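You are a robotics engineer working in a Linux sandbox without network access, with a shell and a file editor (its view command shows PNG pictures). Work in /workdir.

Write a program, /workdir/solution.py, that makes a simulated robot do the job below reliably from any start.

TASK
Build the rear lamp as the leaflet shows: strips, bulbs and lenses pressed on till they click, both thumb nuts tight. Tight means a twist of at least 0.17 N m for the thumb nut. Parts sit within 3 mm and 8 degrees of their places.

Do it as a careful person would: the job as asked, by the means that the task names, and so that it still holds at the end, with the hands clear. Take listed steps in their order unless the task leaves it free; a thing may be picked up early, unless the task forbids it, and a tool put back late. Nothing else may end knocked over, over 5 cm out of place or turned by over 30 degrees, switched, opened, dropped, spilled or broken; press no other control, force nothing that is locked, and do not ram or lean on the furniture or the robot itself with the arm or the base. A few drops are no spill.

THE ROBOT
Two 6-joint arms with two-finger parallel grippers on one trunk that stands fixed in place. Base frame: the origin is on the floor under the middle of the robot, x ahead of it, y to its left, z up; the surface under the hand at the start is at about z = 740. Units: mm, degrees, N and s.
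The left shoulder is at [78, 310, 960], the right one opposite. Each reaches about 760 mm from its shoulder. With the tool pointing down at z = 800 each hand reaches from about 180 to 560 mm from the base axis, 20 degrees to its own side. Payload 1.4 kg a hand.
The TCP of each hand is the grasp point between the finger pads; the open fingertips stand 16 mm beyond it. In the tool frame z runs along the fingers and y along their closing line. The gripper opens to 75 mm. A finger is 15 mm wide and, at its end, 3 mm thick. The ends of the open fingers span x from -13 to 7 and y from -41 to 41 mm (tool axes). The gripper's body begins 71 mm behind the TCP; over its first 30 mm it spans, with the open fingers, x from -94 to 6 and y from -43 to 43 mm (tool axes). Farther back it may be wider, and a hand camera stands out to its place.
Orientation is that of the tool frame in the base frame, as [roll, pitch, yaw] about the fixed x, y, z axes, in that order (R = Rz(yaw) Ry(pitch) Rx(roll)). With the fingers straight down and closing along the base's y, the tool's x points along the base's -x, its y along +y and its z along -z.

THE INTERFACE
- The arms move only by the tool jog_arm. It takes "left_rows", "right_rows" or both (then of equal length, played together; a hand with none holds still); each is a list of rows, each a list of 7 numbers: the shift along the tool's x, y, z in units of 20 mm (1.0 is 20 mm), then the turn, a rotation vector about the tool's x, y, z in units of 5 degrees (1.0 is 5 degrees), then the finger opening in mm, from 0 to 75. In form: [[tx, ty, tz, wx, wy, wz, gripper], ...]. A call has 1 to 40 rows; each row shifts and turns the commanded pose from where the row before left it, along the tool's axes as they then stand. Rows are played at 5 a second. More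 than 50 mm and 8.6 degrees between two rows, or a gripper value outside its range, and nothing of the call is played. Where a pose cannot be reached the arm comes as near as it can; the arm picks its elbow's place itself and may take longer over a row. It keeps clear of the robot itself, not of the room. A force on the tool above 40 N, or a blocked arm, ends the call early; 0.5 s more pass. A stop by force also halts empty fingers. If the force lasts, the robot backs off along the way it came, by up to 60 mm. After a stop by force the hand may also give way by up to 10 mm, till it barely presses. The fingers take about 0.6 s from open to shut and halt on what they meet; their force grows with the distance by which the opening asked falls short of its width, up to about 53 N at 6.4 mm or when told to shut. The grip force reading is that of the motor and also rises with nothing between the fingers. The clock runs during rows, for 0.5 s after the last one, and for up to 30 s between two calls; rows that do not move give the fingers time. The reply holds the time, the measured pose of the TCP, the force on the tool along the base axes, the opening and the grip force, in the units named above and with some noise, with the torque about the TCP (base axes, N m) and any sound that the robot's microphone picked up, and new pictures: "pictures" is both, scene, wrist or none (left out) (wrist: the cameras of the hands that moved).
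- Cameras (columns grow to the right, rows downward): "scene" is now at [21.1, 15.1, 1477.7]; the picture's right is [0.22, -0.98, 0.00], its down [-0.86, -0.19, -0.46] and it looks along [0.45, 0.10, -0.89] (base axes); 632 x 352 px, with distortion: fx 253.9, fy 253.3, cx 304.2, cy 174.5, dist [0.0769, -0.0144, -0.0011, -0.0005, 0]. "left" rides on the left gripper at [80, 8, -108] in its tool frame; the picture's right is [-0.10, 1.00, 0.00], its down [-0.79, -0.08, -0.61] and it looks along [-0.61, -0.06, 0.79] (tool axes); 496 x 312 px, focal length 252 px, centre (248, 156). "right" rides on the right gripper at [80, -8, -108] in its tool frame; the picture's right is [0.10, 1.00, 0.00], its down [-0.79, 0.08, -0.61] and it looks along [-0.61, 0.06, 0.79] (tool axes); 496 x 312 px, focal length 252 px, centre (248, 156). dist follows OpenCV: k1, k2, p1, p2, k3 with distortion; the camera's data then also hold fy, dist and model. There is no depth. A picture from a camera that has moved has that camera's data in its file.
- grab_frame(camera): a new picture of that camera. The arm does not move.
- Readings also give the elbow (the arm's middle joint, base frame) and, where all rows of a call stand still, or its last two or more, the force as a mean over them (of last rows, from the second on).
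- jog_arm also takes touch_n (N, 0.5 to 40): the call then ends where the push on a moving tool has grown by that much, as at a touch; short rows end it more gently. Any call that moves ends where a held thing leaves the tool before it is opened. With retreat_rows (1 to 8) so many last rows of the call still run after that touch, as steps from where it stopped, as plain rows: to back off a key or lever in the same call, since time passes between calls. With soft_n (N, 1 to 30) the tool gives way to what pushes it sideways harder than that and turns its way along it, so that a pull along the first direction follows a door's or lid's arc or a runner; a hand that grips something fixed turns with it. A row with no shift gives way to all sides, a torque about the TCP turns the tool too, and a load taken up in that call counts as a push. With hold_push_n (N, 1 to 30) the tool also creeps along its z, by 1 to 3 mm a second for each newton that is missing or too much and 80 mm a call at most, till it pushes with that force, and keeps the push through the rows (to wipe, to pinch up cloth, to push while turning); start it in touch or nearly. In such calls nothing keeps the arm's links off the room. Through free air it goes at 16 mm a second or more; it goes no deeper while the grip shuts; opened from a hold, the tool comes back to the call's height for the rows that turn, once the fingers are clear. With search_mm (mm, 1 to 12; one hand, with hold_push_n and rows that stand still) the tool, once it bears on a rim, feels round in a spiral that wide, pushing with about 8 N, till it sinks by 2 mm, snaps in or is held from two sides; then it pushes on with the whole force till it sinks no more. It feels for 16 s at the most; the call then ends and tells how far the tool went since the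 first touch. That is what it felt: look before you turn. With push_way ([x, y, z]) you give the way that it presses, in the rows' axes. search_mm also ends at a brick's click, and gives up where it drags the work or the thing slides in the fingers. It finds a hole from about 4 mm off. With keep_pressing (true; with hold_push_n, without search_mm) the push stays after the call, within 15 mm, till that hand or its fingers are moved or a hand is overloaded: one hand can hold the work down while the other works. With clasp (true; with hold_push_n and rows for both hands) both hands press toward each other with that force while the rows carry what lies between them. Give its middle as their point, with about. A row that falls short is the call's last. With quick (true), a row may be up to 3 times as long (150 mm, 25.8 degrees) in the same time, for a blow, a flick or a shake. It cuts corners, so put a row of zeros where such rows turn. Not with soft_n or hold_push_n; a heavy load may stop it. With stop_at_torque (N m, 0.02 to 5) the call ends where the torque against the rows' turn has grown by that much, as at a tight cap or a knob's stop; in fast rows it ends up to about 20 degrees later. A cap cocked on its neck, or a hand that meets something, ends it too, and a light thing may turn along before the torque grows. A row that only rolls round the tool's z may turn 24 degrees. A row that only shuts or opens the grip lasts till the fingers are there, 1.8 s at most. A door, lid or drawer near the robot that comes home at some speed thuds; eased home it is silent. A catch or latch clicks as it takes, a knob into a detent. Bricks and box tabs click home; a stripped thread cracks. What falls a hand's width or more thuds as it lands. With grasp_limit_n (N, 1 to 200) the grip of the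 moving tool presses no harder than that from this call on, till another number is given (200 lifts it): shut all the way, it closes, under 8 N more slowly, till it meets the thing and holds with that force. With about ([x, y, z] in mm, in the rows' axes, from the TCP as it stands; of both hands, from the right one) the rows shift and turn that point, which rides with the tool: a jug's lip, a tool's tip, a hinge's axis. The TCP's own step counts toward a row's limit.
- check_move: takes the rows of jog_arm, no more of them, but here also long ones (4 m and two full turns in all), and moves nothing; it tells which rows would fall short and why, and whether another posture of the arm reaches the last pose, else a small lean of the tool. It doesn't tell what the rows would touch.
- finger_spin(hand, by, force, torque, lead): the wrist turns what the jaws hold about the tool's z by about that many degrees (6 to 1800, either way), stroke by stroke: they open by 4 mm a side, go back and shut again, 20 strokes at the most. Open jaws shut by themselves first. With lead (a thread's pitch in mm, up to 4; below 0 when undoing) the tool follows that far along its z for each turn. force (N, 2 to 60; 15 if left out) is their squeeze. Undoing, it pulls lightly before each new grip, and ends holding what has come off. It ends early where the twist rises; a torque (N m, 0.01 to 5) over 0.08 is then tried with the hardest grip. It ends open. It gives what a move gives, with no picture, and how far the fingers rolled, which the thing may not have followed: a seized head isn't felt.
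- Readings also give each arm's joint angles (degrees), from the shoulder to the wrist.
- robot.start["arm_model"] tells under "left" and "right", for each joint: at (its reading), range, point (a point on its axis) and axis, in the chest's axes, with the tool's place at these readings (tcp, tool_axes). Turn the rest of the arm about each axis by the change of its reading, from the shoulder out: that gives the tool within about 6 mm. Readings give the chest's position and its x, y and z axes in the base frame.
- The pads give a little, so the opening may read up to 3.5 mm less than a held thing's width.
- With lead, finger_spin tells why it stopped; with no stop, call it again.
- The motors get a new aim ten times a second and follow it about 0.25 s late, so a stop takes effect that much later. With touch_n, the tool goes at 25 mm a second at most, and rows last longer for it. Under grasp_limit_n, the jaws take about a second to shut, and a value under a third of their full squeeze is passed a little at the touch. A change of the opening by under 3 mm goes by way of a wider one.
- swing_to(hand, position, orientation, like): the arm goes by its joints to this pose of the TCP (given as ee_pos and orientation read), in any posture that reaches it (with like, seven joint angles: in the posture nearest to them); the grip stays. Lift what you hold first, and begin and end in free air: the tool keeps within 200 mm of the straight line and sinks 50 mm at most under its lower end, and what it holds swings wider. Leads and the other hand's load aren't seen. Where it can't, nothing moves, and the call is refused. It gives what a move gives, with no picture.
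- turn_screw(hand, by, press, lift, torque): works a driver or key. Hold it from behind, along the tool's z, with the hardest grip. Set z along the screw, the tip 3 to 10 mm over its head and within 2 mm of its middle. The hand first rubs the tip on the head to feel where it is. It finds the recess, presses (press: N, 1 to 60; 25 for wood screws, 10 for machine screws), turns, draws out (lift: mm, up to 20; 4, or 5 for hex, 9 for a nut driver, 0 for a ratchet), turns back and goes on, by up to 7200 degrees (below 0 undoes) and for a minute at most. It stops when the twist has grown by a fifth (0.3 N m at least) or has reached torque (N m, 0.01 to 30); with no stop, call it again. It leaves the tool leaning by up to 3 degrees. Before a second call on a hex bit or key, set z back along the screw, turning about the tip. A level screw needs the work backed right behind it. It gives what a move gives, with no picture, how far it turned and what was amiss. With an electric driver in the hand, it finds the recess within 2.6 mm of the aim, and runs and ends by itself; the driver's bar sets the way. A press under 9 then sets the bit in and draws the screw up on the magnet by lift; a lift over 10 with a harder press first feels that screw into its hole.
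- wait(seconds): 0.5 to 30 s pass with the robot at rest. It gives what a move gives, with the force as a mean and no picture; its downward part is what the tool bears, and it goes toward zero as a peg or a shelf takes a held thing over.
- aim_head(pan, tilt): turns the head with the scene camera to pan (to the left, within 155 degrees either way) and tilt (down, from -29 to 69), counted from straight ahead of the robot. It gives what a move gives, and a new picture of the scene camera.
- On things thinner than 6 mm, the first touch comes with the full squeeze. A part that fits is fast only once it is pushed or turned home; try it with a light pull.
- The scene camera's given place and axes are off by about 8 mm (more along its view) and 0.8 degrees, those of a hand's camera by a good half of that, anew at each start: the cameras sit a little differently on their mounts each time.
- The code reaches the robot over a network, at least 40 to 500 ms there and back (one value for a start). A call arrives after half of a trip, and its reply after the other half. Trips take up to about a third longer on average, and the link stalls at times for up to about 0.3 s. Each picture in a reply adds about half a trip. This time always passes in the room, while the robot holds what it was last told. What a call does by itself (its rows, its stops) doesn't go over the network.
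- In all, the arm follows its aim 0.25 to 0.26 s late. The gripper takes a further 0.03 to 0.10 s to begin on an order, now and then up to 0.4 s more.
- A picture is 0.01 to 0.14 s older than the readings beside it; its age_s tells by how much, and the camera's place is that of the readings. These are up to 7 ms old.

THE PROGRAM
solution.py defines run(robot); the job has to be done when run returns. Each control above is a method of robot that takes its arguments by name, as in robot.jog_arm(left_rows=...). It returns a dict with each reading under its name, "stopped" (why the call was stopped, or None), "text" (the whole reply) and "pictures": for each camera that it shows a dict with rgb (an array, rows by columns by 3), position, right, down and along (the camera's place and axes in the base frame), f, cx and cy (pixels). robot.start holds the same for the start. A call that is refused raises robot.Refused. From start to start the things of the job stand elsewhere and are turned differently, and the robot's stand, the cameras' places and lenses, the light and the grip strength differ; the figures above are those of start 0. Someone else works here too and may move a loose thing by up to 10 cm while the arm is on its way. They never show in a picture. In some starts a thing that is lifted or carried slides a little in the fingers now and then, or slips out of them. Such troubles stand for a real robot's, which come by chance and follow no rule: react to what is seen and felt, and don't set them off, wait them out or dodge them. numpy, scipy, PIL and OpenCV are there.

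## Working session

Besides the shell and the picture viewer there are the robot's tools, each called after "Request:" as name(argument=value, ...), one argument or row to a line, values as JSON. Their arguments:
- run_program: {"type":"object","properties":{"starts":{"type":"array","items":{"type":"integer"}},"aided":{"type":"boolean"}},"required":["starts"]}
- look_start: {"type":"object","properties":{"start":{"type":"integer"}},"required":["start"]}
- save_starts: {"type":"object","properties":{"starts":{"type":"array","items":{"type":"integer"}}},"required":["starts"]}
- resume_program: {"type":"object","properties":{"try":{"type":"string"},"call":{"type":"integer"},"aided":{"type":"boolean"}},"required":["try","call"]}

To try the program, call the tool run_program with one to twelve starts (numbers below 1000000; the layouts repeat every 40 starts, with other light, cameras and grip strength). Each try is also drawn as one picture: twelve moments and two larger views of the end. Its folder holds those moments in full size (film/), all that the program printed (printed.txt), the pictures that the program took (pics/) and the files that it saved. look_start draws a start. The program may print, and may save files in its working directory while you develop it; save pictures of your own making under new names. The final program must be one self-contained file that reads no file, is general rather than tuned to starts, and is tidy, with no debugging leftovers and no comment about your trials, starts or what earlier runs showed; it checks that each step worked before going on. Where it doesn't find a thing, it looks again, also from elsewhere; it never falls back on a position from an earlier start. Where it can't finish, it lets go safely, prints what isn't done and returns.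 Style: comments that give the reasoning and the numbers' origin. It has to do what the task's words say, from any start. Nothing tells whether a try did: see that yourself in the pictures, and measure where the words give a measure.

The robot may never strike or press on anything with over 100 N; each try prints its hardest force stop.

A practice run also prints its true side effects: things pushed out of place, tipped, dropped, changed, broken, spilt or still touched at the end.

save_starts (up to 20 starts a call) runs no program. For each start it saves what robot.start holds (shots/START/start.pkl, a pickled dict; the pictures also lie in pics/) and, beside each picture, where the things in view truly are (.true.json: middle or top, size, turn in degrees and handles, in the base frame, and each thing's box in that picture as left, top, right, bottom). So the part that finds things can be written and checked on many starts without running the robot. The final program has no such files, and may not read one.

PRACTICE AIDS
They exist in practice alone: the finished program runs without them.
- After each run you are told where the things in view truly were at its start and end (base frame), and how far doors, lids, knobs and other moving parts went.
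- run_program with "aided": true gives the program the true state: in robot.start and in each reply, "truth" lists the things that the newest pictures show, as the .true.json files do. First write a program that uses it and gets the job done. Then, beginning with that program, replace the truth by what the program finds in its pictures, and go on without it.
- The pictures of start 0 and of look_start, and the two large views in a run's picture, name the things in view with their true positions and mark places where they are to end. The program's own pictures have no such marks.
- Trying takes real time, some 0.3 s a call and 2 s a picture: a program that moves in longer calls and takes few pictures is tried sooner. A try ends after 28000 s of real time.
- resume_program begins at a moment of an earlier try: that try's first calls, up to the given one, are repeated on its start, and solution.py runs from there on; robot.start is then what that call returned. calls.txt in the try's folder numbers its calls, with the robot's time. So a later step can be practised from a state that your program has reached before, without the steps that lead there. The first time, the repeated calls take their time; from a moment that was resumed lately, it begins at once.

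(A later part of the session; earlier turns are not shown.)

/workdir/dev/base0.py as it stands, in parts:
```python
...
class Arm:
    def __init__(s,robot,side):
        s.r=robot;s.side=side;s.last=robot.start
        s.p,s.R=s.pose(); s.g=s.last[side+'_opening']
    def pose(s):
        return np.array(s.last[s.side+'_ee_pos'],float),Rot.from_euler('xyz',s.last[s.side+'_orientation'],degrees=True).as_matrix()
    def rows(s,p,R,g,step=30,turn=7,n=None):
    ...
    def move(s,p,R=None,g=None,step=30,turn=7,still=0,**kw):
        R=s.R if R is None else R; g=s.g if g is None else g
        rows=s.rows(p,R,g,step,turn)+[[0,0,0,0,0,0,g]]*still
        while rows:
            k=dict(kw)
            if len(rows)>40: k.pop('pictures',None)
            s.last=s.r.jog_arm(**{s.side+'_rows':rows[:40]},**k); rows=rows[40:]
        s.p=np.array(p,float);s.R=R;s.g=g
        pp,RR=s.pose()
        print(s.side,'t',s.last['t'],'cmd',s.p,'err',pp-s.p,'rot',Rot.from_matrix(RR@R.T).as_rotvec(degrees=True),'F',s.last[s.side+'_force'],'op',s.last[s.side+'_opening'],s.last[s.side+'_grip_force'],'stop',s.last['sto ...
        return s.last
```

```bash
cd /workdir; ls runs/005_start0; cut -c1-150 runs/005_start0/printed.txt | sed -n '8,9p;15,85p'; cat > dev/ld.py <<'E'
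import pickle
def load(path):
    out=[]
    with open(path,'rb') as f:
        while True:
            try: out.append(pickle.load(f))
            except EOFError: break
            except pickle.UnpicklingError: break
    return out
E
cd dev; python3 -c "
from ld import load
L=load('../runs/005_start0/log.pkl')
for n,name,kw,r in L:
    t=[l for l in r['text'].split('\n') if not l.startswith(('left_','right_','chest','head','t:')) and 'allow' not in l]
    if t: print(n,t)
"
```

```text
calls.txt
film
film.png
log.pkl
pics
printed.txt
solution.py
right t 15.1 cmd [ 250. -400.  950.] err [1.2 0.  0.2] rot [-0.2 -0.1  0.1] F [1.0, -0.5, -0.6] op 75.0 0.0 stop None
left t 17.0 cmd [300. 600. 900.] err [-0.7  0.   0.6] rot [ 0.5 -0.1  0.2] F [0.5, 0.9, 0.7] op 75.0 0.0 stop None
left t 28.5 cmd [300. 600. 900.] err [-0.3 -0.5  0.3] rot [ 0.  -0.2 -0. ] F [0.1, -0.2, -0.7] op 0.0 40.7 stop None
left t 32.5 cmd [435. 150. 880.] err [-0.9  0.3  1.3] rot [-0.5 -0.2 -0.3] F [-4.2, 1.9, -0.4] op 75.0 0.1 stop None
zero moves
left t 33.3 cmd [435. 150. 880.] err [-0.7  0.1  1.3] rot [-0.5 -0.3 -0.3] F [-2.9, 1.1, -0.4] op 75.0 0.0 stop None
left t 34.2 cmd [435. 150. 880.] err [-0.7  0.1  1.3] rot [-0.5 -0.3 -0.3] F [-1.5, 0.4, -0.2] op 75.0 0.2 stop None
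left t 35.1 cmd [435. 150. 880.] err [-0.7  0.1  1.3] rot [-0.5 -0.3 -0.3] F [-2.9, 1.6, 0.3] op 75.0 0.0 stop None
x steps
left t 36.0 cmd [435.5 150.  880. ] err [-0.7  0.   1.5] rot [-0.5 -0.2 -0.3] F [-2.6, 1.6, -0.9] op 75.0 0.2 stop None
left t 36.9 cmd [436. 150. 880.] err [-1.1  0.   1.5] rot [-0.5 -0.2 -0.3] F [-1.5, -0.2, -0.9] op 75.0 0.1 stop None
left t 37.7 cmd [436.5 150.  880. ] err [-0.8  0.   1.9] rot [-0.5 -0.2 -0.2] F [-2.8, 0.2, -0.7] op 75.0 0.0 stop None
left t 38.6 cmd [437. 150. 880.] err [-1.1  0.   2.1] rot [-0.4 -0.1 -0.2] F [-5.3, 2.2, -1.0] op 75.0 0.1 stop None
left t 39.5 cmd [437.5 150.  880. ] err [-1.4 -0.1  1.6] rot [-0.4 -0.1 -0.2] F [-2.7, 0.7, 0.0] op 75.0 0.1 stop None
left t 40.4 cmd [438. 150. 880.] err [-1.9 -0.1  1.6] rot [-0.4 -0.1 -0.2] F [-2.2, 0.9, -0.1] op 75.0 0.1 stop None
left t 41.2 cmd [438.5 150.  880. ] err [-1.1 -0.5  1.5] rot [-0.4 -0.2 -0.2] F [-5.9, 1.3, -0.6] op 75.0 0.0 stop None
left t 42.1 cmd [439. 150. 880.] err [-1.7 -0.6  1.7] rot [-0.4 -0.2 -0.2] F [-3.0, 0.7, 0.3] op 75.0 0.1 stop None
left t 43.0 cmd [438.5 150.  880. ] err [-1.2 -0.6  1.7] rot [-0.4 -0.2 -0.2] F [-3.2, 0.6, 0.7] op 75.0 0.2 stop None
left t 43.9 cmd [438. 150. 880.] err [-0.7 -0.6  1.7] rot [-0.4 -0.2 -0.2] F [-2.3, 1.5, -0.7] op 75.0 0.0 stop None
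left t 44.8 cmd [437.5 150.  880. ] err [-1.  -0.1  1.4] rot [-0.4 -0.1 -0.2] F [4.8, -0.9, -0.3] op 75.0 0.1 stop None
left t 45.6 cmd [437. 150. 880.] err [-1.9  0.2  0.7] rot [-0.3  0.1 -0.2] F [2.0, -0.6, 0.5] op 75.0 0.0 stop None
left t 46.5 cmd [436.5 150.  880. ] err [-1.4  0.2  0.7] rot [-0.3  0.1 -0.2] F [2.0, 0.1, 0.9] op 75.0 0.0 stop None
left t 47.4 cmd [436. 150. 880.] err [-0.9  0.2  0.7] rot [-0.3  0.1 -0.2] F [1.8, -0.6, -0.2] op 75.0 0.1 stop None
left t 48.3 cmd [435.5 150.  880. ] err [-1.6  0.6  0.2] rot [-0.3  0.1 -0.2] F [2.8, -1.6, -0.6] op 75.0 0.0 stop None
left t 49.2 cmd [435. 150. 880.] err [-1.7 -0.1  0.6] rot [-0.3  0.2 -0.3] F [2.5, -0.9, 0.6] op 75.0 0.1 stop None
y steps
left t 50.0 cmd [435.  150.5 880. ] err [-1.1  0.   1. ] rot [-0.3  0.1 -0.2] F [0.1, 0.2, -0.9] op 75.0 0.0 stop None
left t 50.9 cmd [435. 151. 880.] err [-1.1 -0.2  0.7] rot [-0.3  0.1 -0.1] F [0.9, -0.6, 1.1] op 75.0 0.1 stop None
left t 51.8 cmd [435.  151.5 880. ] err [-1.1 -0.7  0.7] rot [-0.3  0.1 -0.1] F [1.8, -0.4, 0.8] op 75.0 0.0 stop None
left t 52.7 cmd [435. 152. 880.] err [-1.  -0.1  1. ] rot [-0.3  0.1 -0.1] F [2.5, -1.6, 0.3] op 75.0 0.0 stop None
left t 53.6 cmd [435.  152.5 880. ] err [-1.  -0.6  1. ] rot [-0.3  0.1 -0.1] F [3.1, -0.7, -0.6] op 75.0 0.1 stop None
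left t 54.5 cmd [435. 153. 880.] err [-1.  -1.1  1. ] rot [-0.3  0.1 -0.1] F [1.6, -2.4, 0.6] op 75.0 0.1 stop None
left t 55.4 cmd [435.  153.5 880. ] err [-1.8 -0.6  0.5] rot [-0.3  0.2  0. ] F [2.3, -0.8, 0.4] op 75.0 0.1 stop None
left t 56.2 cmd [435. 154. 880.] err [-1.1 -0.7  0.9] rot [-0.3  0.1  0. ] F [-2.3, 0.5, -0.9] op 75.0 0.1 stop None
left t 57.1 cmd [435.  153.5 880. ] err [-1.  -0.2  1.1] rot [-0.3  0.1  0. ] F [1.8, -1.0, 0.5] op 75.0 0.1 stop None
left t 58.0 cmd [435. 153. 880.] err [-1.  -0.1  0.8] rot [-0.3  0.  -0.1] F [-2.6, 0.0, -0.3] op 75.0 0.0 stop None
left t 58.9 cmd [435.  152.5 880. ] err [-0.8 -0.1  1. ] rot [-0.4  0.  -0.2] F [-2.1, 1.6, -0.2] op 75.0 0.0 stop None
left t 59.8 cmd [435. 152. 880.] err [-0.8  0.2  1. ] rot [-0.4  0.  -0.2] F [-1.8, 0.1, 1.1] op 75.0 0.0 stop None
left t 60.7 cmd [435.  151.5 880. ] err [-0.2  0.   1.3] rot [-0.4 -0.1 -0.2] F [-1.5, 1.5, -0.9] op 75.0 0.1 stop None
left t 61.5 cmd [435. 151. 880.] err [-0.3 -0.1  1.6] rot [-0.4 -0.1 -0.2] F [-1.7, 0.8, -0.6] op 75.0 0.1 stop None
left t 62.4 cmd [435.  150.5 880. ] err [-0.4 -0.3  1.3] rot [-0.4 -0.1 -0.3] F [-1.2, 0.5, 0.7] op 75.0 0.1 stop None
left t 63.3 cmd [435. 150. 880.] err [-0.2  0.   1.2] rot [-0.4 -0.1 -0.3] F [-5.5, 1.5, -0.5] op 75.0 0.1 stop None
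z steps
left t 64.2 cmd [435.  150.  880.5] err [0.3 0.1 1.3] rot [-0.4 -0.2 -0.3] F [-1.9, 1.6, 0.5] op 75.0 0.0 stop None
left t 65.1 cmd [435. 150. 881.] err [0.3 0.3 1. ] rot [-0.4 -0.2 -0.2] F [-1.1, 0.7, 0.1] op 75.0 0.0 stop None
left t 66.0 cmd [435.  150.  881.5] err [-0.4  0.2  0.8] rot [-0.4 -0.1 -0.3] F [2.7, -1.0, 0.5] op 75.0 0.2 stop None
left t 66.8 cmd [435. 150. 882.] err [-0.5 -0.5  0.6] rot [-0.4 -0.1 -0.3] F [-1.1, 0.6, -1.0] op 75.0 0.0 stop None
left t 67.7 cmd [435.  150.  882.5] err [-0.6 -0.3  0.4] rot [-0.4 -0.1 -0.2] F [0.3, -0.3, -0.8] op 75.0 0.0 stop None
left t 68.6 cmd [435. 150. 883.] err [-0.6 -0.3 -0.2] rot [-0.4 -0.1 -0.2] F [1.2, -0.5, -0.3] op 75.0 0.2 stop None
left t 69.5 cmd [435.  150.  883.5] err [ 0.  -0.6  1.2] rot [-0.4 -0.1 -0.2] F [-5.2, 2.4, -0.2] op 75.0 0.0 stop None
left t 70.3 cmd [435. 150. 884.] err [-0.2 -0.6  1.1] rot [-0.4 -0.2 -0.2] F [1.1, 0.1, -1.1] op 75.0 0.0 stop None
left t 71.2 cmd [435.  150.  883.5] err [-1.  -0.4  1.3] rot [-0.4 -0.1 -0.3] F [5.8, -2.2, -0.4] op 75.0 0.1 stop None
left t 72.1 cmd [435. 150. 883.] err [-1.5  0.   1.3] rot [-0.3  0.  -0.2] F [-0.6, 0.1, -0.3] op 75.0 0.0 stop None
left t 73.0 cmd [435.  150.  882.5] err [-1.4  0.   1.9] rot [-0.3  0.  -0.2] F [-0.5, -0.2, 0.6] op 75.0 0.1 stop None
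left t 73.8 cmd [435. 150. 882.] err [-0.9 -0.3  2.6] rot [-0.4 -0.1 -0.2] F [-1.7, 0.8, -0.1] op 75.0 0.1 stop None
left t 74.7 cmd [435.  150.  881.5] err [-1.6  0.2  2. ] rot [-0.3  0.  -0.2] F [2.8, -0.2, -0.8] op 75.0 0.0 stop None
left t 75.6 cmd [435. 150. 881.] err [-1.2  0.   2.1] rot [-0.4 -0.1 -0.2] F [-0.3, 0.3, -0.8] op 75.0 0.0 stop None
left t 76.5 cmd [435.  150.  880.5] err [-1.   0.4  2.4] rot [-0.4 -0.1 -0.2] F [-0.7, 0.4, 0.3] op 75.0 0.0 stop None
left t 77.4 cmd [435. 150. 880.] err [-0.7  0.1  2.3] rot [-0.3  0.  -0.2] F [-3.2, 2.1, 0.0] op 75.0 0.1 stop None
views
left t 78.7 cmd [435. 150. 850.] err [-0.4  0.2  2.1] rot [-0.4 -0.1 -0.1] F [-1.0, -0.5, 0.6] op 75.0 0.1 stop None
left t 80.4 cmd [400. 100. 830.] err [-1.2  0.6  0.2] rot [-0.3  0.2 -0.3] F [1.8, -0.7, -0.3] op 75.0 0.1 stop None
left t 82.4 cmd [400. 200. 830.] err [-1.2  0.  -0.2] rot [-0.2 -0.   0. ] F [2.1, -0.5, -1.4] op 75.0 0.2 stop None
left t 85.3 cmd [435. 230. 830.] err [-0.7  0.1  0.5] rot [-0.   0.   0.1] F [0.1, 1.0, -0.7] op 75.0 0.1 stop None
left t 87.5 cmd [435. 230. 830.] err [-1.6  0.5  0.1] rot [0.1 0.1 0.2] F [2.2, -0.1, -0.3] op 75.0 0.0 stop None
left t 89.9 cmd [435.  70. 830.] err [-0.4 -1.   0.4] rot [-0.2 -0.1 -0.2] F [-2.1, 1.6, 0.2] op 75.0 0.0 stop None
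left t 95.0 cmd [435. 100. 840.] err [-0.6  0.4  0.7] rot [ 0.07  0.07 -0.1 ] F [-5.6, 2.8, 0.3] op 75.0 0.1 stop None
left t 97.4 cmd [435. 150. 840.] err [-1.6 -6.5  0.5] rot [ 1.1  -2.75  5.88] F [-3.0, 0.7, 0.1] op 75.0 0.1 stop None
left t 99.8 cmd [400. 150. 840.] err [-2.4 -8.9 -2.1] rot [ 0.77 -2.57  5.55] F [1.2, -0.9, -0.8] op 75.0 0.0 stop None
left t 101.9 cmd [435. 150. 840.] err [-2.2 -6.1  0.4] rot [ 0.82 -2.57  5.21] F [-2.0, 0.6, -0.9] op 75.0 0.1 stop None
left t 104.3 cmd [435. 150. 840.] err [-2.3 -5.1 -0.5] rot [ 1.23 -2.54  5.82] F [0.9, -0.3, -0.7] op 75.0 0.0 stop None
left t 106.1 cmd [380. 150. 950.] err [  0.1 -12.  -16.5] rot [-1.84 -5.59  6.05] F [-1.8, 0.7, -0.5] op 75.0 0.1 stop None
left t 108.0 cmd [435. 150. 850.] err [ 9.5 -9.5 -9.2] rot [-1.89 -5.61  6.19] F [0.4, -1.0, 0.2] op 75.0 0.0 stop None
75 ['left hand out of reach, approached as far as the arm can: row 8 (row 8: joint 4 at its end (1 is at the shoulder); short by 6.0 mm and 6.0 degrees)']
79 ['left hand out of reach, approached as far as the arm can: row 5 (row 5: joint 4 at its end (1 is at the shoulder); short by 16.0 mm and 4.0 degrees)']
85 ['right hand out of reach, approached as far as the arm can: row 1 (row 1: joint 4 at its end (1 is at the shoulder); short by 7.0 mm and 0.0 degrees)']
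91 ['right hand out of reach, approached as far as the arm can: row 4 (row 4: joint 4 at its end (1 is at the shoulder); short by 2.0 mm and 3.0 degrees)']
94 ['right hand out of reach, approached as far as the arm can: row 5 (row 5: joint 4 at its end (1 is at the shoulder); short by 13.0 mm and 3.0 degrees)']
```

```bash
cd /workdir; cat > dev/common.py <<'E'
import numpy as np, cv2, pickle, glob, json, sys, os
from scipy.spatial.transform import Rotation as Rot
from ld import load
np.set_printoptions(precision=2,suppress=True,linewidth=170)
def pics(run,cam=None):
    out=[]
    for n,name,kw,r in load(f'/workdir/runs/{run}/log.pkl'):
        if r is None: continue
        for c,p in r['pictures'].items():
            if cam is None or c==cam: out.append((n,c,p,r))
    return out
def bgr(p,rot=True,gam=1):
    im=p['rgb'][...,::-1] if isinstance(p,dict) else p[...,::-1]
    if gam!=1: im=(255*(im/255.)**gam).astype(np.uint8)
    return np.ascontiguousarray(im[::-1,::-1] if rot else im)
def grid(ims,cols):
    ims=list(ims)
    H=max(i.shape[0] for i in ims);W=max(i.shape[1] for i in ims)
    ims=[cv2.copyMakeBorder(i,0,H-i.shape[0],0,W-i.shape[1],0) for i in ims]
    while len(ims)%cols: ims.append(np.zeros_like(ims[0]))
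    return np.vstack([np.hstack(ims[i:i+cols]) for i in range(0,len(ims),cols)])
def up(im,k): return cv2.resize(im,None,fx=k,fy=k,interpolation=cv2.INTER_CUBIC)
def label(im,t):
    im=im.copy(); cv2.putText(im,str(t),(3,13),0,0.45,(0,255,255),1); return im
E
cd dev; python3 -c "
from common import *
P=pics('005_start0','left')
print([n for n,c,p,r in P])
a=bgr(P[-1][2],gam=0.6); b=bgr(P[-2][2],gam=0.6)
cv2.imwrite('../v/a.png',grid([up(a[100:312,130:496],4),up(b[100:312,130:496],4)],1))
"
```

```text
[0, 10, 11, 12, 13, 14, 15, 68, 69, 70, 71, 72, 73, 74, 75, 76, 77, 78, 79, 80, 81, 82]
```

View /workdir/v/a.png

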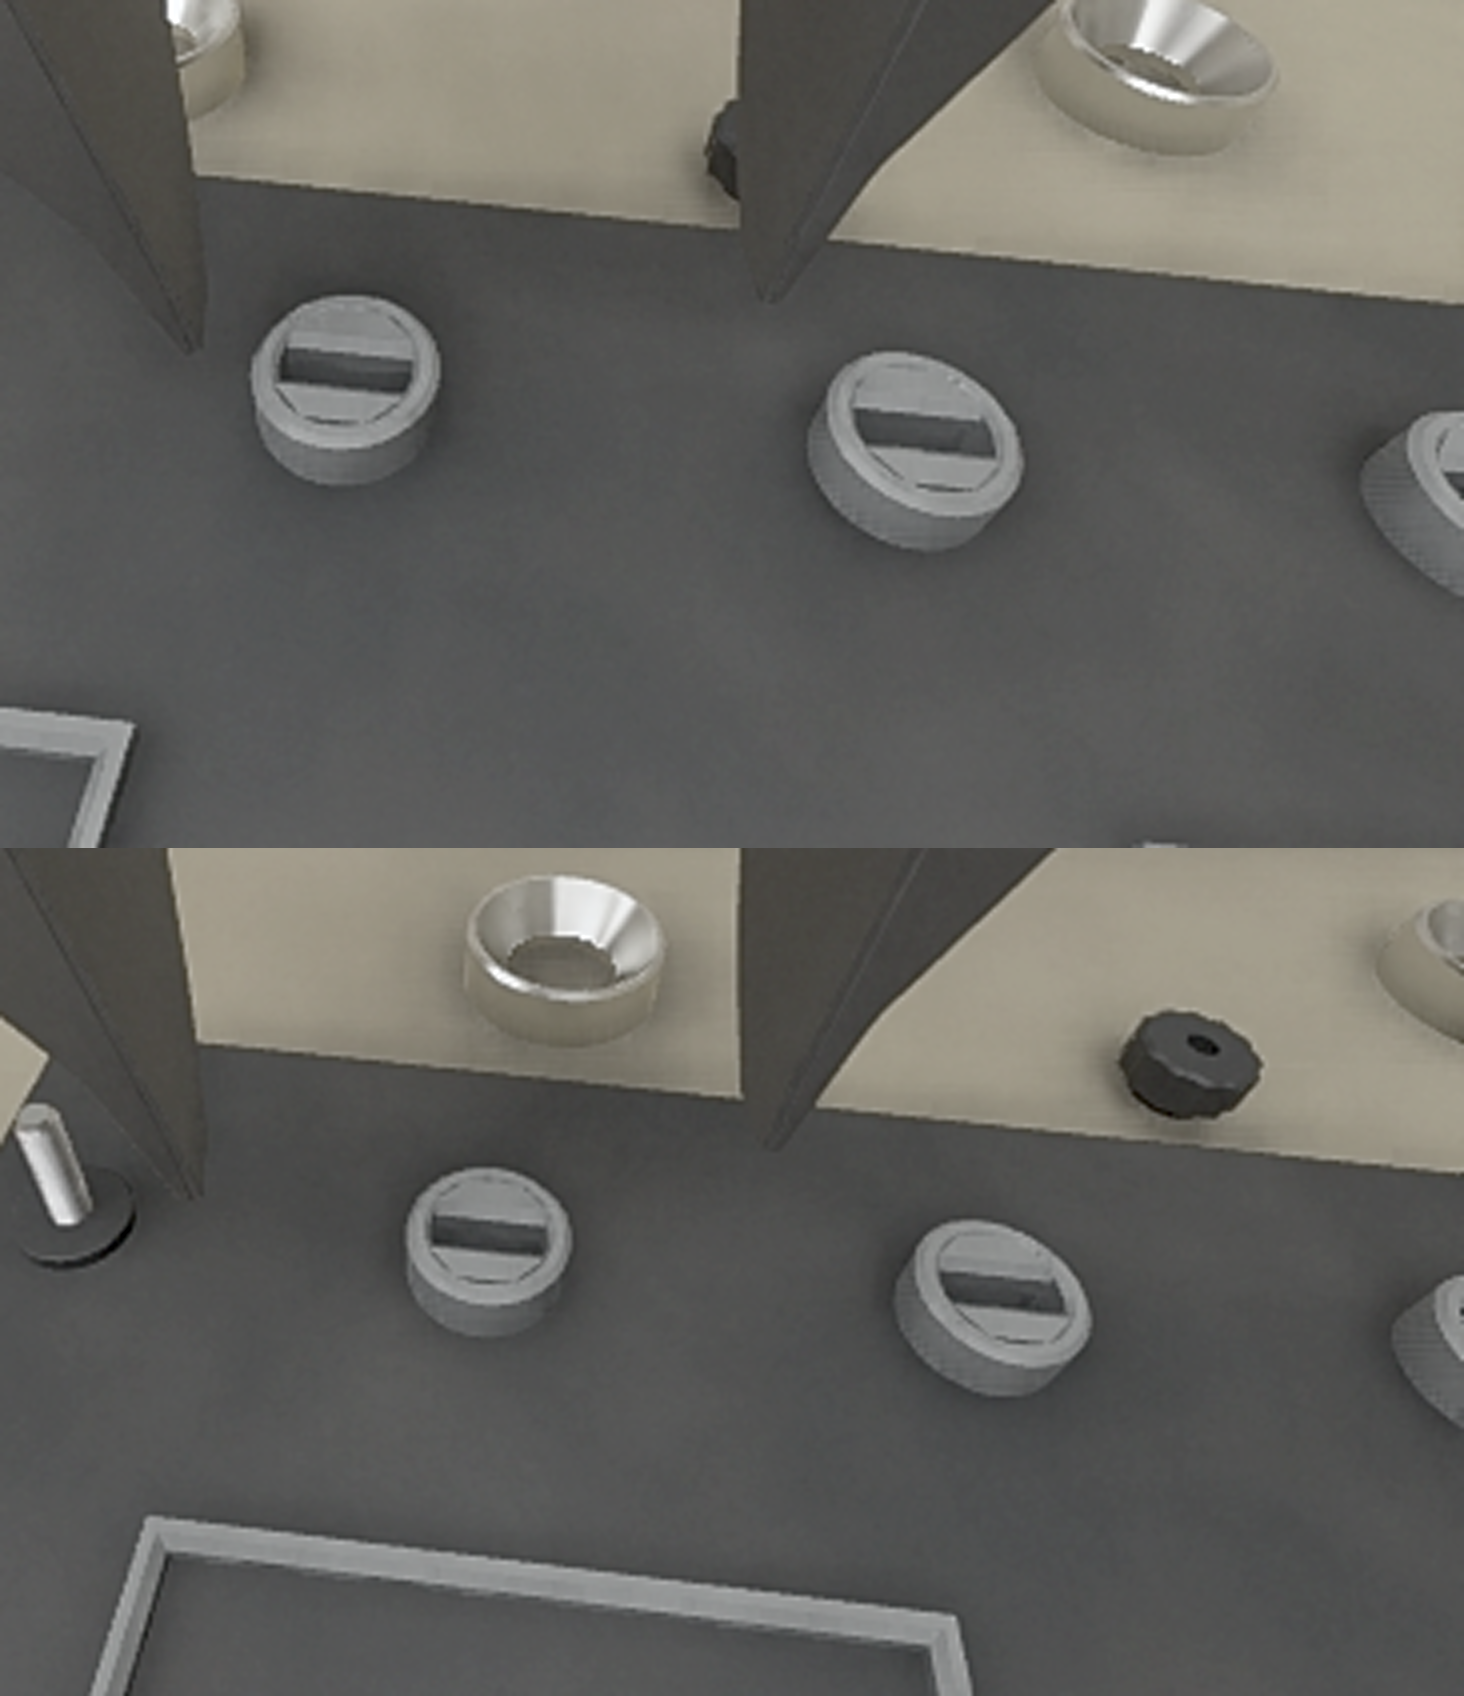

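```bash
cd /workdir/dev; python3 - <<'E'
from common import *
for s in (0,7,28):
  st=pickle.load(open(f'../shots/{s}/start.pkl','rb'))
  for side in ('left','right'):
    m=st['arm_model'][side]; P=np.array(m['point']);A=np.array(m['axis']);q=m['at'];t=np.array(m['tcp']);T=np.array(m['tool_axes'])
    # undo all joints
    P=P.copy();A=A.copy()
    zero=[0,0,0,90,90,90,0]
    for j in range(7):
        if j==2: continue
        R=Rot.from_rotvec(A[j]*np.radians(zero[j]-q[j])).as_matrix()
        o=P[j].copy()
        P[j+1:]=(P[j+1:]-o)@R.T+o; A[j+1:]=A[j+1:]@R.T; t=R@(t-o)+o; T=T@R.T
    print(s,side,P[[0,1,3,4,5,6]].ravel(),t,'\n',A[[0,1,3,4,5,6]].ravel(),T.ravel())
d=json.load(open('../runs/004_start0/pics/002_left.json'))
def bp(x,y,z):
    u=496-(x-794)/1.6; v=312-y/1.6
    r=np.array(d['right'])*(u-248)/d['f']+np.array(d['down'])*(v-156)/d['f']+np.array(d['along'])
    c=np.array(d['position']); return c+r*(z-c[2])/r[2]
for p in [(943,298),(1108,297),(1270,297),(1431,298)]: print(bp(*p,772))
for p in [(808,398),(1060,398),(1048,489),(1320,397),(1335,486),(1558,396),(825,239),(1543,241)]: print(bp(*p,764))
E
```

```text
0 left [ 60.   300.   -40.9   79.96 300.    -0.    79.97 299.96 264.05 325.08 299.99 324.01 364.51 300.04 249.99 324.99 299.99 214.71] [281.   299.99  83.73] 
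 [ 0.  0. -1.  0.  1.  0.  0.  1. -0.  0.  1. -0.  1. -0. -0.  0.  0.  1.] [-1.  0.  0.  0.  1. -0. -0. -0. -1.]
0 right [  60.   -300.    -40.9    80.01 -299.93    0.     80.03 -299.99  264.03  324.99 -299.99  324.02  364.49 -300.05  249.99  325.01 -300.01  214.72] [ 280.98 -299.97   83.73] 
 [ 0.  0.  1.  0.  1.  0.  0.  1. -0.  0.  1. -0. -1.  0. -0.  0.  0. -1.] [-1.  0. -0.  0.  1.  0.  0.  0. -1.]
7 left [ 60.   300.   -40.9   79.96 299.96   0.    80.03 299.98 264.03 324.95 299.98 324.03 364.44 300.05 250.03 324.95 300.04 214.72] [281.   300.04  83.73] 
 [ 0.  0. -1. -0.  1.  0. -0.  1. -0. -0.  1. -0.  1.  0. -0. -0.  0.  1.] [-1. -0. -0. -0.  1. -0.  0. -0. -1.]
7 right [  60.   -300.    -40.9    79.96 -299.96    0.     79.98 -300.01  263.99  324.94 -299.99  324.05  364.5  -299.99  250.    324.98 -300.05  214.75] [ 280.94 -300.02   83.73] 
 [ 0.  0.  1.  0.  1.  0.  0.  1. -0.  0.  1. -0. -1.  0. -0.  0. -0. -1.] [-1. -0. -0. -0.  1. -0.  0. -0. -1.]
28 left [ 60.   300.   -40.9   80.03 300.01  -0.    80.02 299.97 264.02 324.97 299.97 323.97 364.54 299.96 249.98 325.01 299.95 214.67] [280.96 299.96  83.65] 
 [ 0.  0. -1.  0.  1.  0.  0.  1. -0.  0.  1. -0.  1. -0. -0.  0.  0.  1.] [-1.  0.  0.  0.  1. -0. -0. -0. -1.]
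28 right [  60.   -300.    -40.9    79.98 -300.      0.     79.99 -299.96  264.01  324.95 -299.98  324.03  364.48 -300.02  250.01  325.05 -300.01  214.73] [ 281.03 -300.06   83.74] 
 [ 0.  0.  1.  0.  1.  0.  0.  1. -0.  0.  1.  0. -1.  0.  0. -0.  0. -1.] [-1.  0.  0.  0.  1.  0. -0.  0. -1.]
[466.23 265.7  772.  ]
[459.06 187.56 772.  ]
[451.45 110.56 772.  ]
[443.34  34.17 772.  ]
[426.47 314.28 764.  ]
[415.91 207.95 764.  ]
[382.35 209.12 764.  ]
[405.4   97.89 764.  ]
[372.66 102.01 764.  ]
[395.76  -3.38 764.  ]
[517.29 346.59 764.  ]
[476.69 -50.93 764.  ]
```

```bash
cd /workdir/dev; cat > geo0.py <<'E'
import numpy as np, cv2
from scipy.spatial.transform import Rotation as Rot
def rot(v): return Rot.from_rotvec(np.radians(np.asarray(v,float))).as_matrix()
def pose(p=(0,0,0),R=np.eye(3)):
    T=np.eye(4);T[:3,:3]=R;T[:3,3]=p;return T
def inv(T): return pose(-T[:3,:3].T@T[:3,3],T[:3,:3].T)
def put(T,P): return np.asarray(P,float)@T[:3,:3].T+T[:3,3]
def step(x): return pose(x[:3],rot(x[3:6]))
def gap(A,B):
    D=inv(A)@B; return np.r_[D[:3,3],Rot.from_matrix(D[:3,:3]).as_rotvec(degrees=True)]
def campose(p):
    R=Rot.from_matrix(np.c_[p['right'],p['down'],p['along']]).as_matrix()
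    return pose(p['position'],R)
def toolpose(r,side): return pose(r[side+'_ee_pos'],Rot.from_euler('xyz',r[side+'_orientation'],degrees=True).as_matrix())
class View:
    def __init__(s,p,blur=0.8):
        s.rgb=p['rgb'].astype(np.float32); s.T=campose(p)
        s.f=np.array([p['f'],p.get('fy',p['f'])]); s.c=np.array([p['cx'],p['cy']])-0.5; s.dist=p.get('dist')
        s.h,s.w=s.rgb.shape[:2]
        im=cv2.GaussianBlur(s.rgb,(0,0),blur)
        s.gx=cv2.Scharr(im,cv2.CV_32F,1,0)/32; s.gy=cv2.Scharr(im,cv2.CV_32F,0,1)/32
        s.mask=np.ones((s.h,s.w),np.uint8)
    def px(s,P):
        z=np.maximum(P[...,2:],1.); u=P[...,:2]/z
        if s.dist is not None:
            k1,k2,p1,p2,k3=s.dist; x,y=u[...,0],u[...,1]; r=np.minimum(x*x+y*y,3); k=1+r*(k1+r*(k2+r*k3))
            u=np.stack([x*k+2*p1*x*y+p2*(r+2*x*x),y*k+p1*(r+2*y*y)+2*p2*x*y],-1)
        return u*s.f+s.c
    def at(s,im,uv):
        uv=uv.astype(np.float32); return cv2.remap(im,uv[...,0],uv[...,1],cv2.INTER_LINEAR)
    def free(s,uv):
        i=np.round(uv).astype(int); ok=(i[...,0]>1)&(i[...,0]<s.w-2)&(i[...,1]>1)&(i[...,1]<s.h-2)
        return ok&(s.mask[np.clip(i[...,1],0,s.h-1),np.clip(i[...,0],0,s.w-1)]>0)
# edges: rows of P(3), na(3), nb(3), contrast (+1 body brighter, -1 darker, 0 any)
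def ring(profile,at=(0,0),n=32,pol=0):
    """profile from bottom to top: (r,z); returns edges of each circle"""
    a=(np.arange(n)+.5)*2*np.pi/n; e=np.c_[np.cos(a),np.sin(a),0*a]; z=np.array([0,0,1.])
    pr=np.array(profile,float); d=np.diff(pr,axis=0); N=np.c_[d[:,1],-d[:,0]]; N/=np.linalg.norm(N,axis=1)[:,None]
    out=[]
    for i in range(1,len(pr)-1):
        out.append(np.c_[e*pr[i,0]+z*pr[i,1]+[*at,0],e*N[i-1,0]+z*N[i-1,1],e*N[i,0]+z*N[i,1],np.full(n,pol)])
    return np.vstack(out)
def rect(profile,half,at=(0,0),ds=4,pol=0,trim=2):
    pr=np.array(profile,float); d=np.diff(pr,axis=0); N=np.c_[d[:,1],-d[:,0]]; N/=np.linalg.norm(N,axis=1)[:,None]
    out=[];z=np.array([0,0,1.])
    for ax in (0,1):
        L=half[1-ax]-trim; k=np.linspace(-1,1,int(2*round(L)/ds)+2)*L
        for sg in (-1,1):
            e=np.eye(3)[ax]*sg; t=np.eye(3)[1-ax]
            for i in range(1,len(pr)-1):
                P=e*(half[ax]+pr[i,0])+z*pr[i,1]+[*at,0]+k[:,None]*t
                out.append(np.c_[P,np.tile(np.r_[e*N[i-1,0]+z*N[i-1,1],e*N[i,0]+z*N[i,1],pol],(len(k),1))])
    return np.vstack(out)
def outline(view,E,M):
    """silhouette samples of edges E under M (object to camera): index, pixel, outward normal"""
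    eye=inv(M)[:3,3]; v=eye-E[:,:3]
    fa=(v*E[:,3:6]).sum(1);fb=(v*E[:,6:9]).sum(1)
    i=np.where(fa*fb<0)[0]; E=E[i]
    t=np.cross(E[:,3:6],E[:,6:9]); t/=np.linalg.norm(t,axis=1)[:,None]
    Pc=put(M,E[:,:3]); u=view.px(Pc); d=view.px(put(M,E[:,:3]+0.1*t))-u
    n=np.c_[d[:,1],-d[:,0]]; n/=np.linalg.norm(n,axis=1)[:,None]+1e-12
    o=view.px(put(M,E[:,:3]+0.1*(E[:,3:6]+E[:,6:9])))-u
    n*=np.sign((n*o).sum(1))[:,None]
    ok=view.free(u)&(Pc[:,2]>30)
    return i[ok],u[ok],n[ok]
def response(view,uv,n,pol):
    gx=view.at(view.gx,uv);gy=view.at(view.gy,uv)
    g=gx*n[:,None,None,0]+gy*n[:,None,None,1]; t=gx*n[:,None,None,1]-gy*n[:,None,None,0]
    m=np.where(pol[:,None]==0,np.sqrt((g**2).mean(-1)),-pol[:,None]*g.mean(-1))
    return m-0.5*np.sqrt((t**2).mean(-1))
def search(view,u,n,pol,reach,least=2.):
    s=np.arange(-reach,reach+.01,.5); uv=u[:,None]+s[None,:,None]*n[:,None]
    m=response(view,uv,n,pol)*view.free(uv)
    pk=(m[:,1:-1]>m[:,:-2])&(m[:,1:-1]>=m[:,2:])&(m[:,1:-1]>least)
    sc=pk*np.sqrt(np.maximum(m[:,1:-1],0))*np.exp(-.5*(s[1:-1]/reach)**2)
    k=sc.argmax(1)+1; r=np.arange(len(u)); a,b,c=m[r,k-1],m[r,k],m[r,k+1]
    return s[k]+.25*(a-c)/np.minimum(a-2*b+c,-1e-6), pk[r,k-1], b
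def fit(view,E,M,sig,reaches=(6,4,3,2,2),about=None):
    x=np.zeros(6); A=np.eye(4) if about is None else pose(about)
    f=lambda x: M@A@step(x)@inv(A)
    for reach in reaches:
        i,u,n=outline(view,E,f(x)); d,ok,b=search(view,u,n,E[i,9],reach)
        tot=len(i); i,u,n,d=i[ok],u[ok],n[ok],d[ok]; tgt=u+d[:,None]*n
        res=lambda x:((view.px(put(f(x),E[i,:3]))-tgt)*n).sum(1)
        for it in range(4):
            r=res(x); J=np.stack([(res(x+1e-3*e)-r)/1e-3 for e in np.eye(6)],1)
            w=1/(1+(r/(reach/4))**2)**2/0.5**2
            H=J.T@(J*w[:,None])+np.diag(1/np.asarray(sig,float)**2)
            x=x-np.linalg.solve(H,J.T@(w*r)+x/np.asarray(sig,float)**2)
    r=res(x)
    return f(x),dict(i=i,tgt=tgt,n=n,r=r,tot=tot,good=(abs(r)<0.8).sum()/max(tot,1),H=H)
def coarse(view,E,Ms,reach,stride=2):
    best=(-1,)
    sh=np.arange(-reach,reach+1,stride); S=np.stack(np.meshgrid(sh,sh),-1).reshape(-1,2)
    im=cv2.GaussianBlur(view.rgb.mean(2),(0,0),1.3); gx=cv2.Scharr(im,cv2.CV_32F,1,0)/32; gy=cv2.Scharr(im,cv2.CV_32F,0,1)/32
    k=view.mask/(np.hypot(gx,gy)+4); gx=(gx*k).astype(np.float32); gy=(gy*k).astype(np.float32)
    for M in Ms:
        i,u,n=outline(view,E,M)
        if len(i)<10: continue
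        uv=u[:,None]+S[None]; g=-(view.at(gx,uv)*n[:,:1]+view.at(gy,uv)*n[:,1:])*E[i,9:10]
        sc=g.sum(0); k=sc.argmax()
        if sc[k]>best[0]: best=(sc[k],M,i,u+S[k],n)
    _,M,i,tgt,n=best
    from scipy.optimize import least_squares
    x=least_squares(lambda x:np.r_[(view.px(put(M@step(x),E[i,:3]))-tgt).ravel(),x/5],np.zeros(6)).x
    return M@step(x)
def draw(view,E,M,k=2,im=None,col=(0,255,0),gam=0.7):
    if im is None: im=cv2.resize((255*(view.rgb[...,::-1]/255)**gam).astype(np.uint8),None,fx=k,fy=k,interpolation=cv2.INTER_CUBIC)
    i,u,n=outline(view,E,M)
    for p in u: cv2.circle(im,tuple(np.round(((p+.5)*k-.5)*16).astype(int)),12,col,-1,cv2.LINE_AA,4)
    return im
E
cat > ba.py <<'E'
from common import *
from geo0 import *
from scipy.optimize import least_squares
names='top pitch sv sr sh sch fu fv fl fw fh fin hl hw bev'.split()
D0=np.array([22,70,24,11.5,10,1.5,95,-33,48,15,3,2.5,195,62,2.])
def housing(D):
    top,pitch,sv,sr,sh,sch,fu,fv,fl,fw,fh,fin,hl,hw,bev=D
    E=[ring([(0,0),(sr,0),(sr,sh-sch),(sr-sch,sh),(0,sh)],((k-1.5)*pitch,sv),pol=1) for k in range(4)]
    for s in (-1,1):
        r=rect([(-1,0),(0,0),(0,fh),(-1,fh)],(48,15),(0,0),pol=1); r[:,0]*=fl/48; r[:,1]*=fw/15; r[:,:2]+=(s*fu,fv); E.append(r)
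    r=rect([(-9,-top),(0,-top),(0,-bev),(-bev,0),(-9,0)],(195,62),ds=8,pol=-1,trim=8); r[:,0]*=hl/195; r[:,1]*=hw/62; E.append(r)
    return np.vstack(E)
def fingers(side):
    ims=[p['rgb'].mean(2) for n,c,p,r in P if c==side and r[side+'_opening']>74]
    m=np.max(ims,0)<90
    return (cv2.dilate(m.astype(np.uint8),np.ones((7,7)))==0).astype(np.uint8)
if __name__=='__main__':
    H=pose((435,150,762),rot((0,0,-90)))
    data=[];ims=[]
    for run in ('005_start0','005_start40'):
        P=pics(run)
        for side in ('left','right'):
            mk=fingers(side)
            for n,c,p,r in P:
                if c!=side or n<60: continue
                v=View(p); v.mask=mk; E=housing(D0); M0=inv(v.T)@H
                tcp=put(inv(H),toolpose(r,side)[:3,3])
                Ms=[M0@pose(tcp)@pose((0,0,dz),rot((0,0,a)))@pose(-tcp) for a in range(-8,9,2) for dz in (-10,0,10)]
                M=coarse(v,E,Ms,30)
                M,info=fit(v,E,M,[10,10,10,4,4,4],(10,8,6,4,3,2))
                print(run,n,side,info['tot'],round(info['good'],2))
                data.append([run,n,side,v,M,r]); ims.append(label(draw(v,E,M,1)[::-1,::-1],n))
    cv2.imwrite('../v/a.png',grid(ims[:26:2],4))
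    pickle.dump(data,open('ba.pkl','wb'))
E
time python3 ba.py
```

```text
005_start0 68 left 315 0.18
005_start0 69 left 281 0.22
005_start0 70 left 289 0.29
005_start0 71 left 234 0.44
005_start0 72 left 310 0.68
005_start0 73 left 162 0.58
005_start0 74 left 245 0.37
005_start0 75 left 335 0.25
005_start0 76 left 326 0.51
005_start0 77 left 287 0.26
005_start0 78 left 250 0.36
005_start0 79 left 303 0.32
005_start0 80 left 258 0.26
005_start0 81 left 142 0.38
005_start0 82 left 197 0.26
005_start0 85 right 325 0.44
005_start0 86 right 288 0.39
005_start0 87 right 220 0.48
005_start0 88 right 236 0.49
005_start0 89 right 290 0.44
005_start0 90 right 209 0.51
005_start0 91 right 247 0.49
005_start0 92 right 370 0.46
005_start0 93 right 354 0.31
005_start0 94 right 268 0.49
005_start0 95 right 288 0.31
005_start40 68 left 295 0.36
005_start40 69 left 274 0.32
005_start40 70 left 284 0.32
005_start40 71 left 214 0.7
005_start40 72 left 253 0.74
005_start40 73 left 156 0.62
005_start40 74 left 239 0.36
005_start40 75 left 318 0.52
005_start40 76 left 328 0.49
005_start40 77 left 265 0.3
005_start40 78 left 237 0.35
005_start40 79 left 290 0.55
005_start40 80 left 251 0.47
005_start40 81 left 148 0.62
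005_start40 82 left 173 0.6
005_start40 85 right 324 0.31
005_start40 86 right 227 0.33
005_start40 87 right 214 0.3
005_start40 88 right 221 0.52
005_start40 89 right 359 0.21
005_start40 90 right 187 0.58
005_start40 91 right 241 0.42
005_start40 92 right 356 0.42
005_start40 93 right 326 0.42
005_start40 94 right 248 0.52
005_start40 95 right 267 0.25
real	0m12.878s
user	0m10.709s
sys	0m2.182s
```

View /workdir/v/a.png

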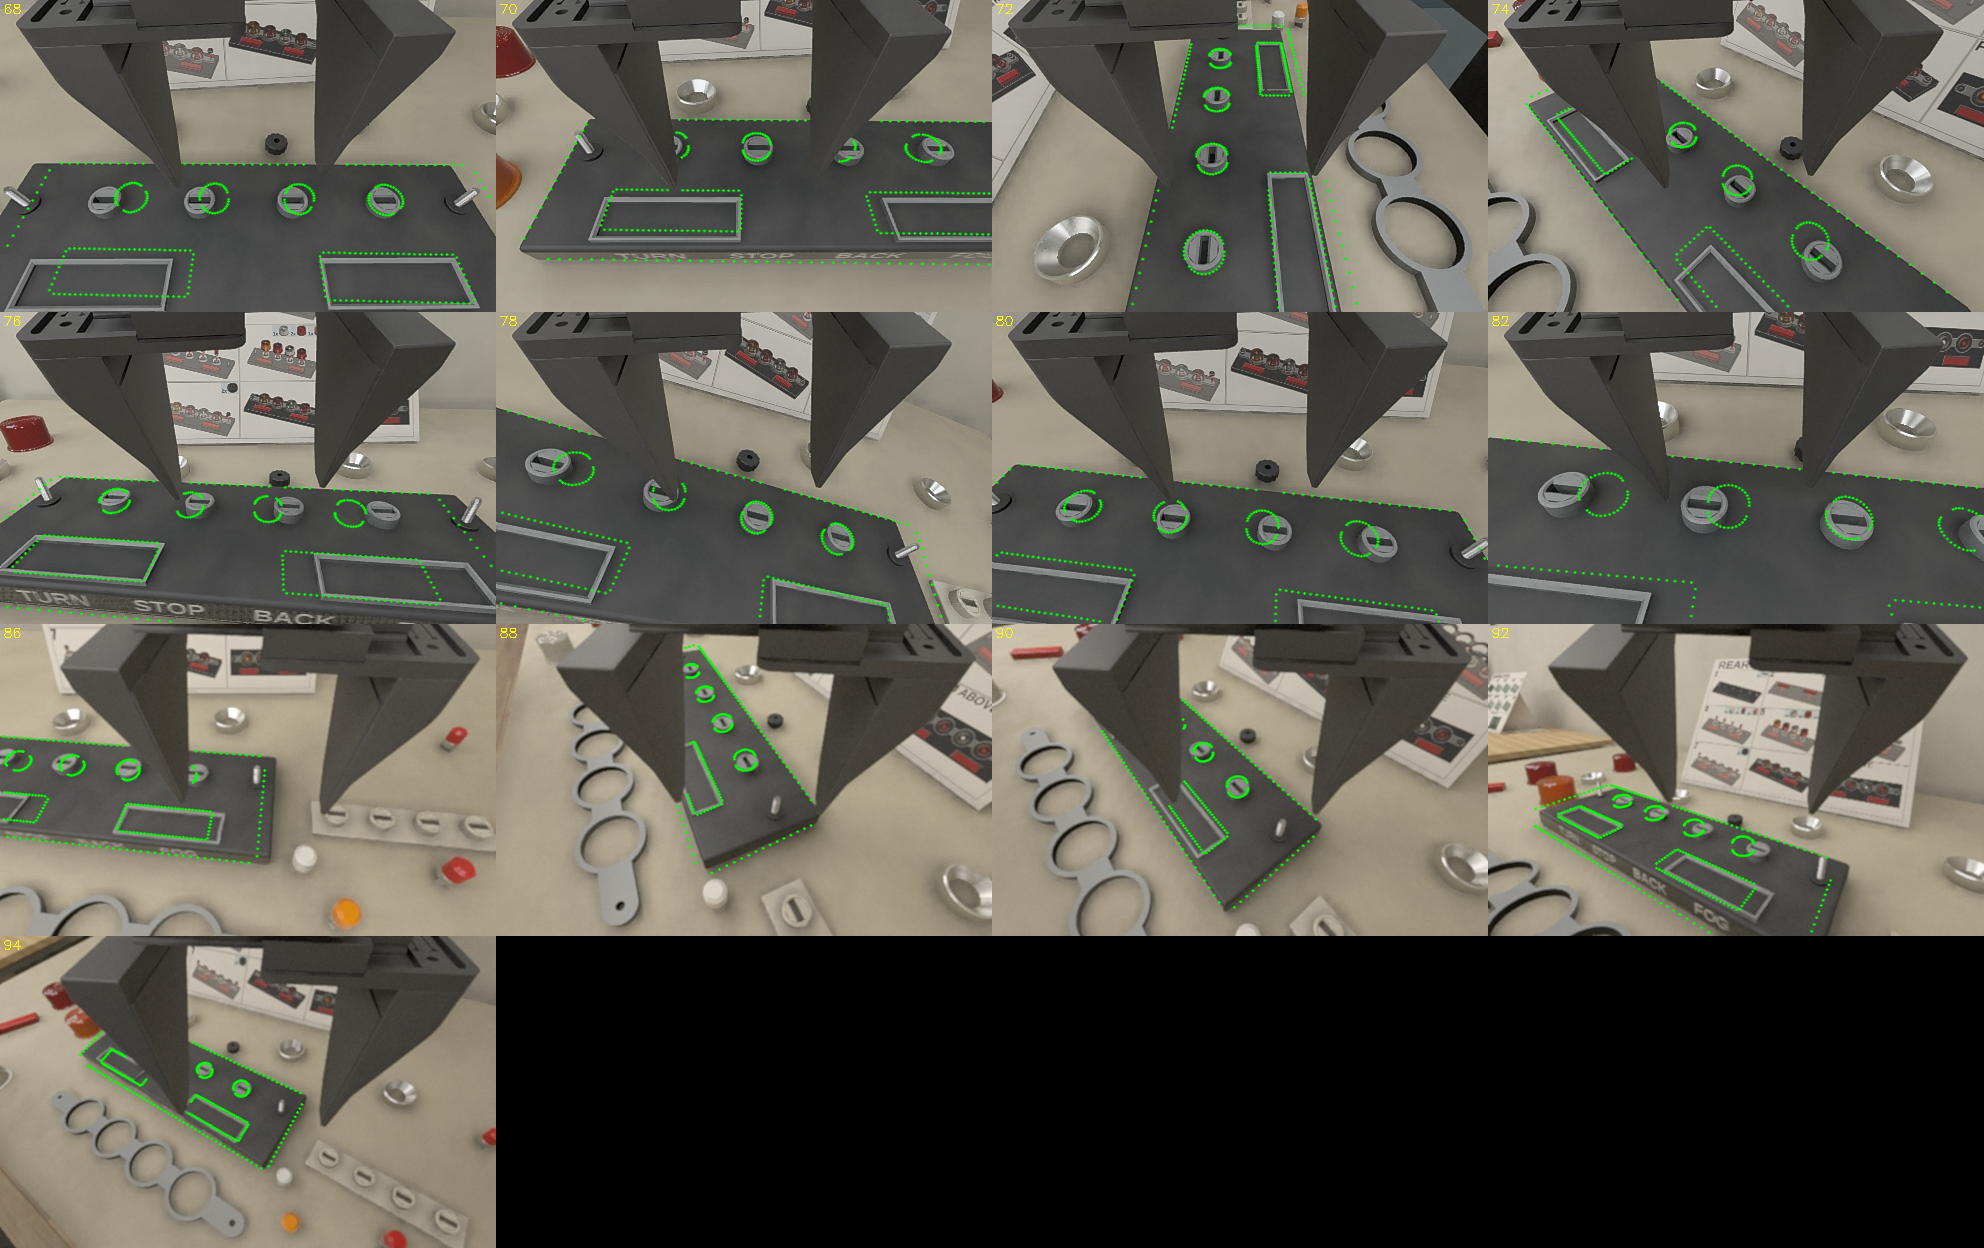

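```bash
cd /workdir/dev; python3 - <<'E'
import cv2,numpy as np
H=cv2.getPerspectiveTransform(np.float32([(460,545),(910,625),(890,752),(412,665)]),np.float32([(-195,62),(195,62),(195,-62),(-195,-62)]))
p=np.float32([(533,595),(621,611),(710,628),(801,645),(470,634),(591,654),(583,690),(462,668),(714,679),(840,701),(835,738),(709,714),(462,585),(881,665)])
print(cv2.perspectiveTransform(p[None],H)[0].round(1))
E
cat > ba2.py <<'E'
from ba import *
import scipy.sparse as sp
data=pickle.load(open('ba.pkl','rb'))
H=pose((435,150,762),rot((0,0,-90)))
D=np.array([20,72,26,11.5,10,1.5,102,-35,49,16,3,2.5,195,62,2.])
for d in data:
    run,n,side,v,M,r=d; E=housing(D); M0=inv(v.T)@H
    tcp=put(inv(H),toolpose(r,side)[:3,3])
    Ms=[M0@pose(tcp)@pose((0,0,dz),rot((b,0,a)))@pose(-tcp) for a in range(-8,9,2) for dz in (-10,0,10,20) for b in (-3,0,3)]
    M=coarse(v,E,Ms,36)
    d[4],info=fit(v,E,M,[10,10,10,4,4,4],(10,8,6,4,3,2))
free=[0,1,2,3,4,5,6,7,8,9,10,13,14]
for rnd,reach in enumerate((6,4,3,2,2,2)):
    E=housing(D); obs=[]
    for d in data:
        d[4],info=fit(d[3],E,d[4],[10,10,10,4,4,4],(reach,)); obs.append(info)
    use=[k for k,o in enumerate(obs) if o['good']>(0.3 if rnd<2 else 0.7)]
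    # gauss-newton with schur
    for it in range(3):
        E=housing(D); dE=[(housing(D+1e-3*np.eye(len(D))[j])-E)[:,:3] for j in free]
        S=np.eye(len(free))*1e-2; g=np.zeros(len(free)); st=[]
        for k in use:
            o=obs[k];v=data[k][3];M=data[k][4];P=E[o['i'],:3]
            res=lambda M,P:((v.px(put(M,P))-o['tgt'])*o['n']).sum(1)
            r=res(M,P); A=np.stack([(res(M@step(1e-3*e),P)-r)/1e-3 for e in np.eye(6)],1); B=np.stack([(res(M,P+q[o['i']])-r)/1e-3 for q in dE],1)
            w=1/(1+(r/(reach/4))**2)**2; AA=np.linalg.inv(A.T@(A*w[:,None])); AB=A.T@(B*w[:,None]); Ar=A.T@(w*r)
            S+=B.T@(B*w[:,None])-AB.T@AA@AB; g+=B.T@(w*r)-AB.T@AA@Ar; st.append((k,AA,AB,Ar))
        dD=-np.linalg.solve(S,g); D[free]+=dD
        for k,AA,AB,Ar in st: data[k][4]=data[k][4]@step(-AA@(Ar+AB@dD))
    print(len(use),np.mean([obs[k]['good'] for k in use]),np.median(np.abs(np.concatenate([obs[k]['r'] for k in use]))),dict(zip(names,D.round(2).tolist())))
print([round(o['good'],2) for o in obs])
pickle.dump((D,data,[o['good'] for o in obs]),open('ba2.pkl','wb'))
cv2.imwrite('../v/a.png',grid([label(draw(d[3],housing(D),d[4],1.5)[::-1,::-1],d[1]) for d in (data[2],data[4],data[8],data[13])],2))
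E
time python3 ba2.py
```

```text
[[-120.2   24.8]
 [ -44.7   24.6]
 [  31.3   23.5]
 [ 108.4   22.8]
 [-159.1  -23.7]
 [ -58.1  -21.9]
 [ -55.6  -56.5]
 [-155.4  -56.5]
 [  44.9  -24.5]
 [ 148.7  -23.8]
 [ 150.2  -58.4]
 [  47.8  -57.5]
 [-180.5   22.1]
 [ 176.5   17.3]]
52 0.5037144110164251 0.6005119622427895 {'top': 20.63, 'pitch': 73.07, 'sv': 21.97, 'sr': 11.07, 'sh': 5.55, 'sch': -0.38, 'fu': 100.49, 'fv': -37.57, 'fl': 48.83, 'fw': 15.76, 'fh': 0.92, 'fin': 2.5, 'hl': 195.0, 'hw': 63.26, 'bev': 7.09}
50 0.45278624007676926 0.473653285514566 {'top': 19.22, 'pitch': 73.51, 'sv': 21.6, 'sr': 11.3, 'sh': 2.91, 'sch': 1.59, 'fu': 99.91, 'fv': -37.51, 'fl': 48.92, 'fw': 15.72, 'fh': -0.51, 'fin': 2.5, 'hl': 195.0, 'hw': 63.61, 'bev': 11.08}
numpy/_core/fromnumeric.py:3860: RuntimeWarning: Mean of empty slice.
  return _methods._mean(a, axis=axis, dtype=dtype,
numpy/_core/_methods.py:144: RuntimeWarning: invalid value encountered in scalar divide
  ret = ret.dtype.type(ret / rcount)
Traceback (most recent call last):
  File "/workdir/dev/ba2.py", line 30, in <module>
    print(len(use),np.mean([obs[k]['good'] for k in use]),np.median(np.abs(np.concatenate([obs[k]['r'] for k in use]))),dict(zip(names,D.round(2).tolist())))
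                                                                           ~~~~~~~~~~~~~~^^^^^^^^^^^^^^^^^^^^^^^^^^^^
ValueError: need at least one array to concatenate

real	0m40.526s
user	0m44.647s
sys	0m3.619s
```

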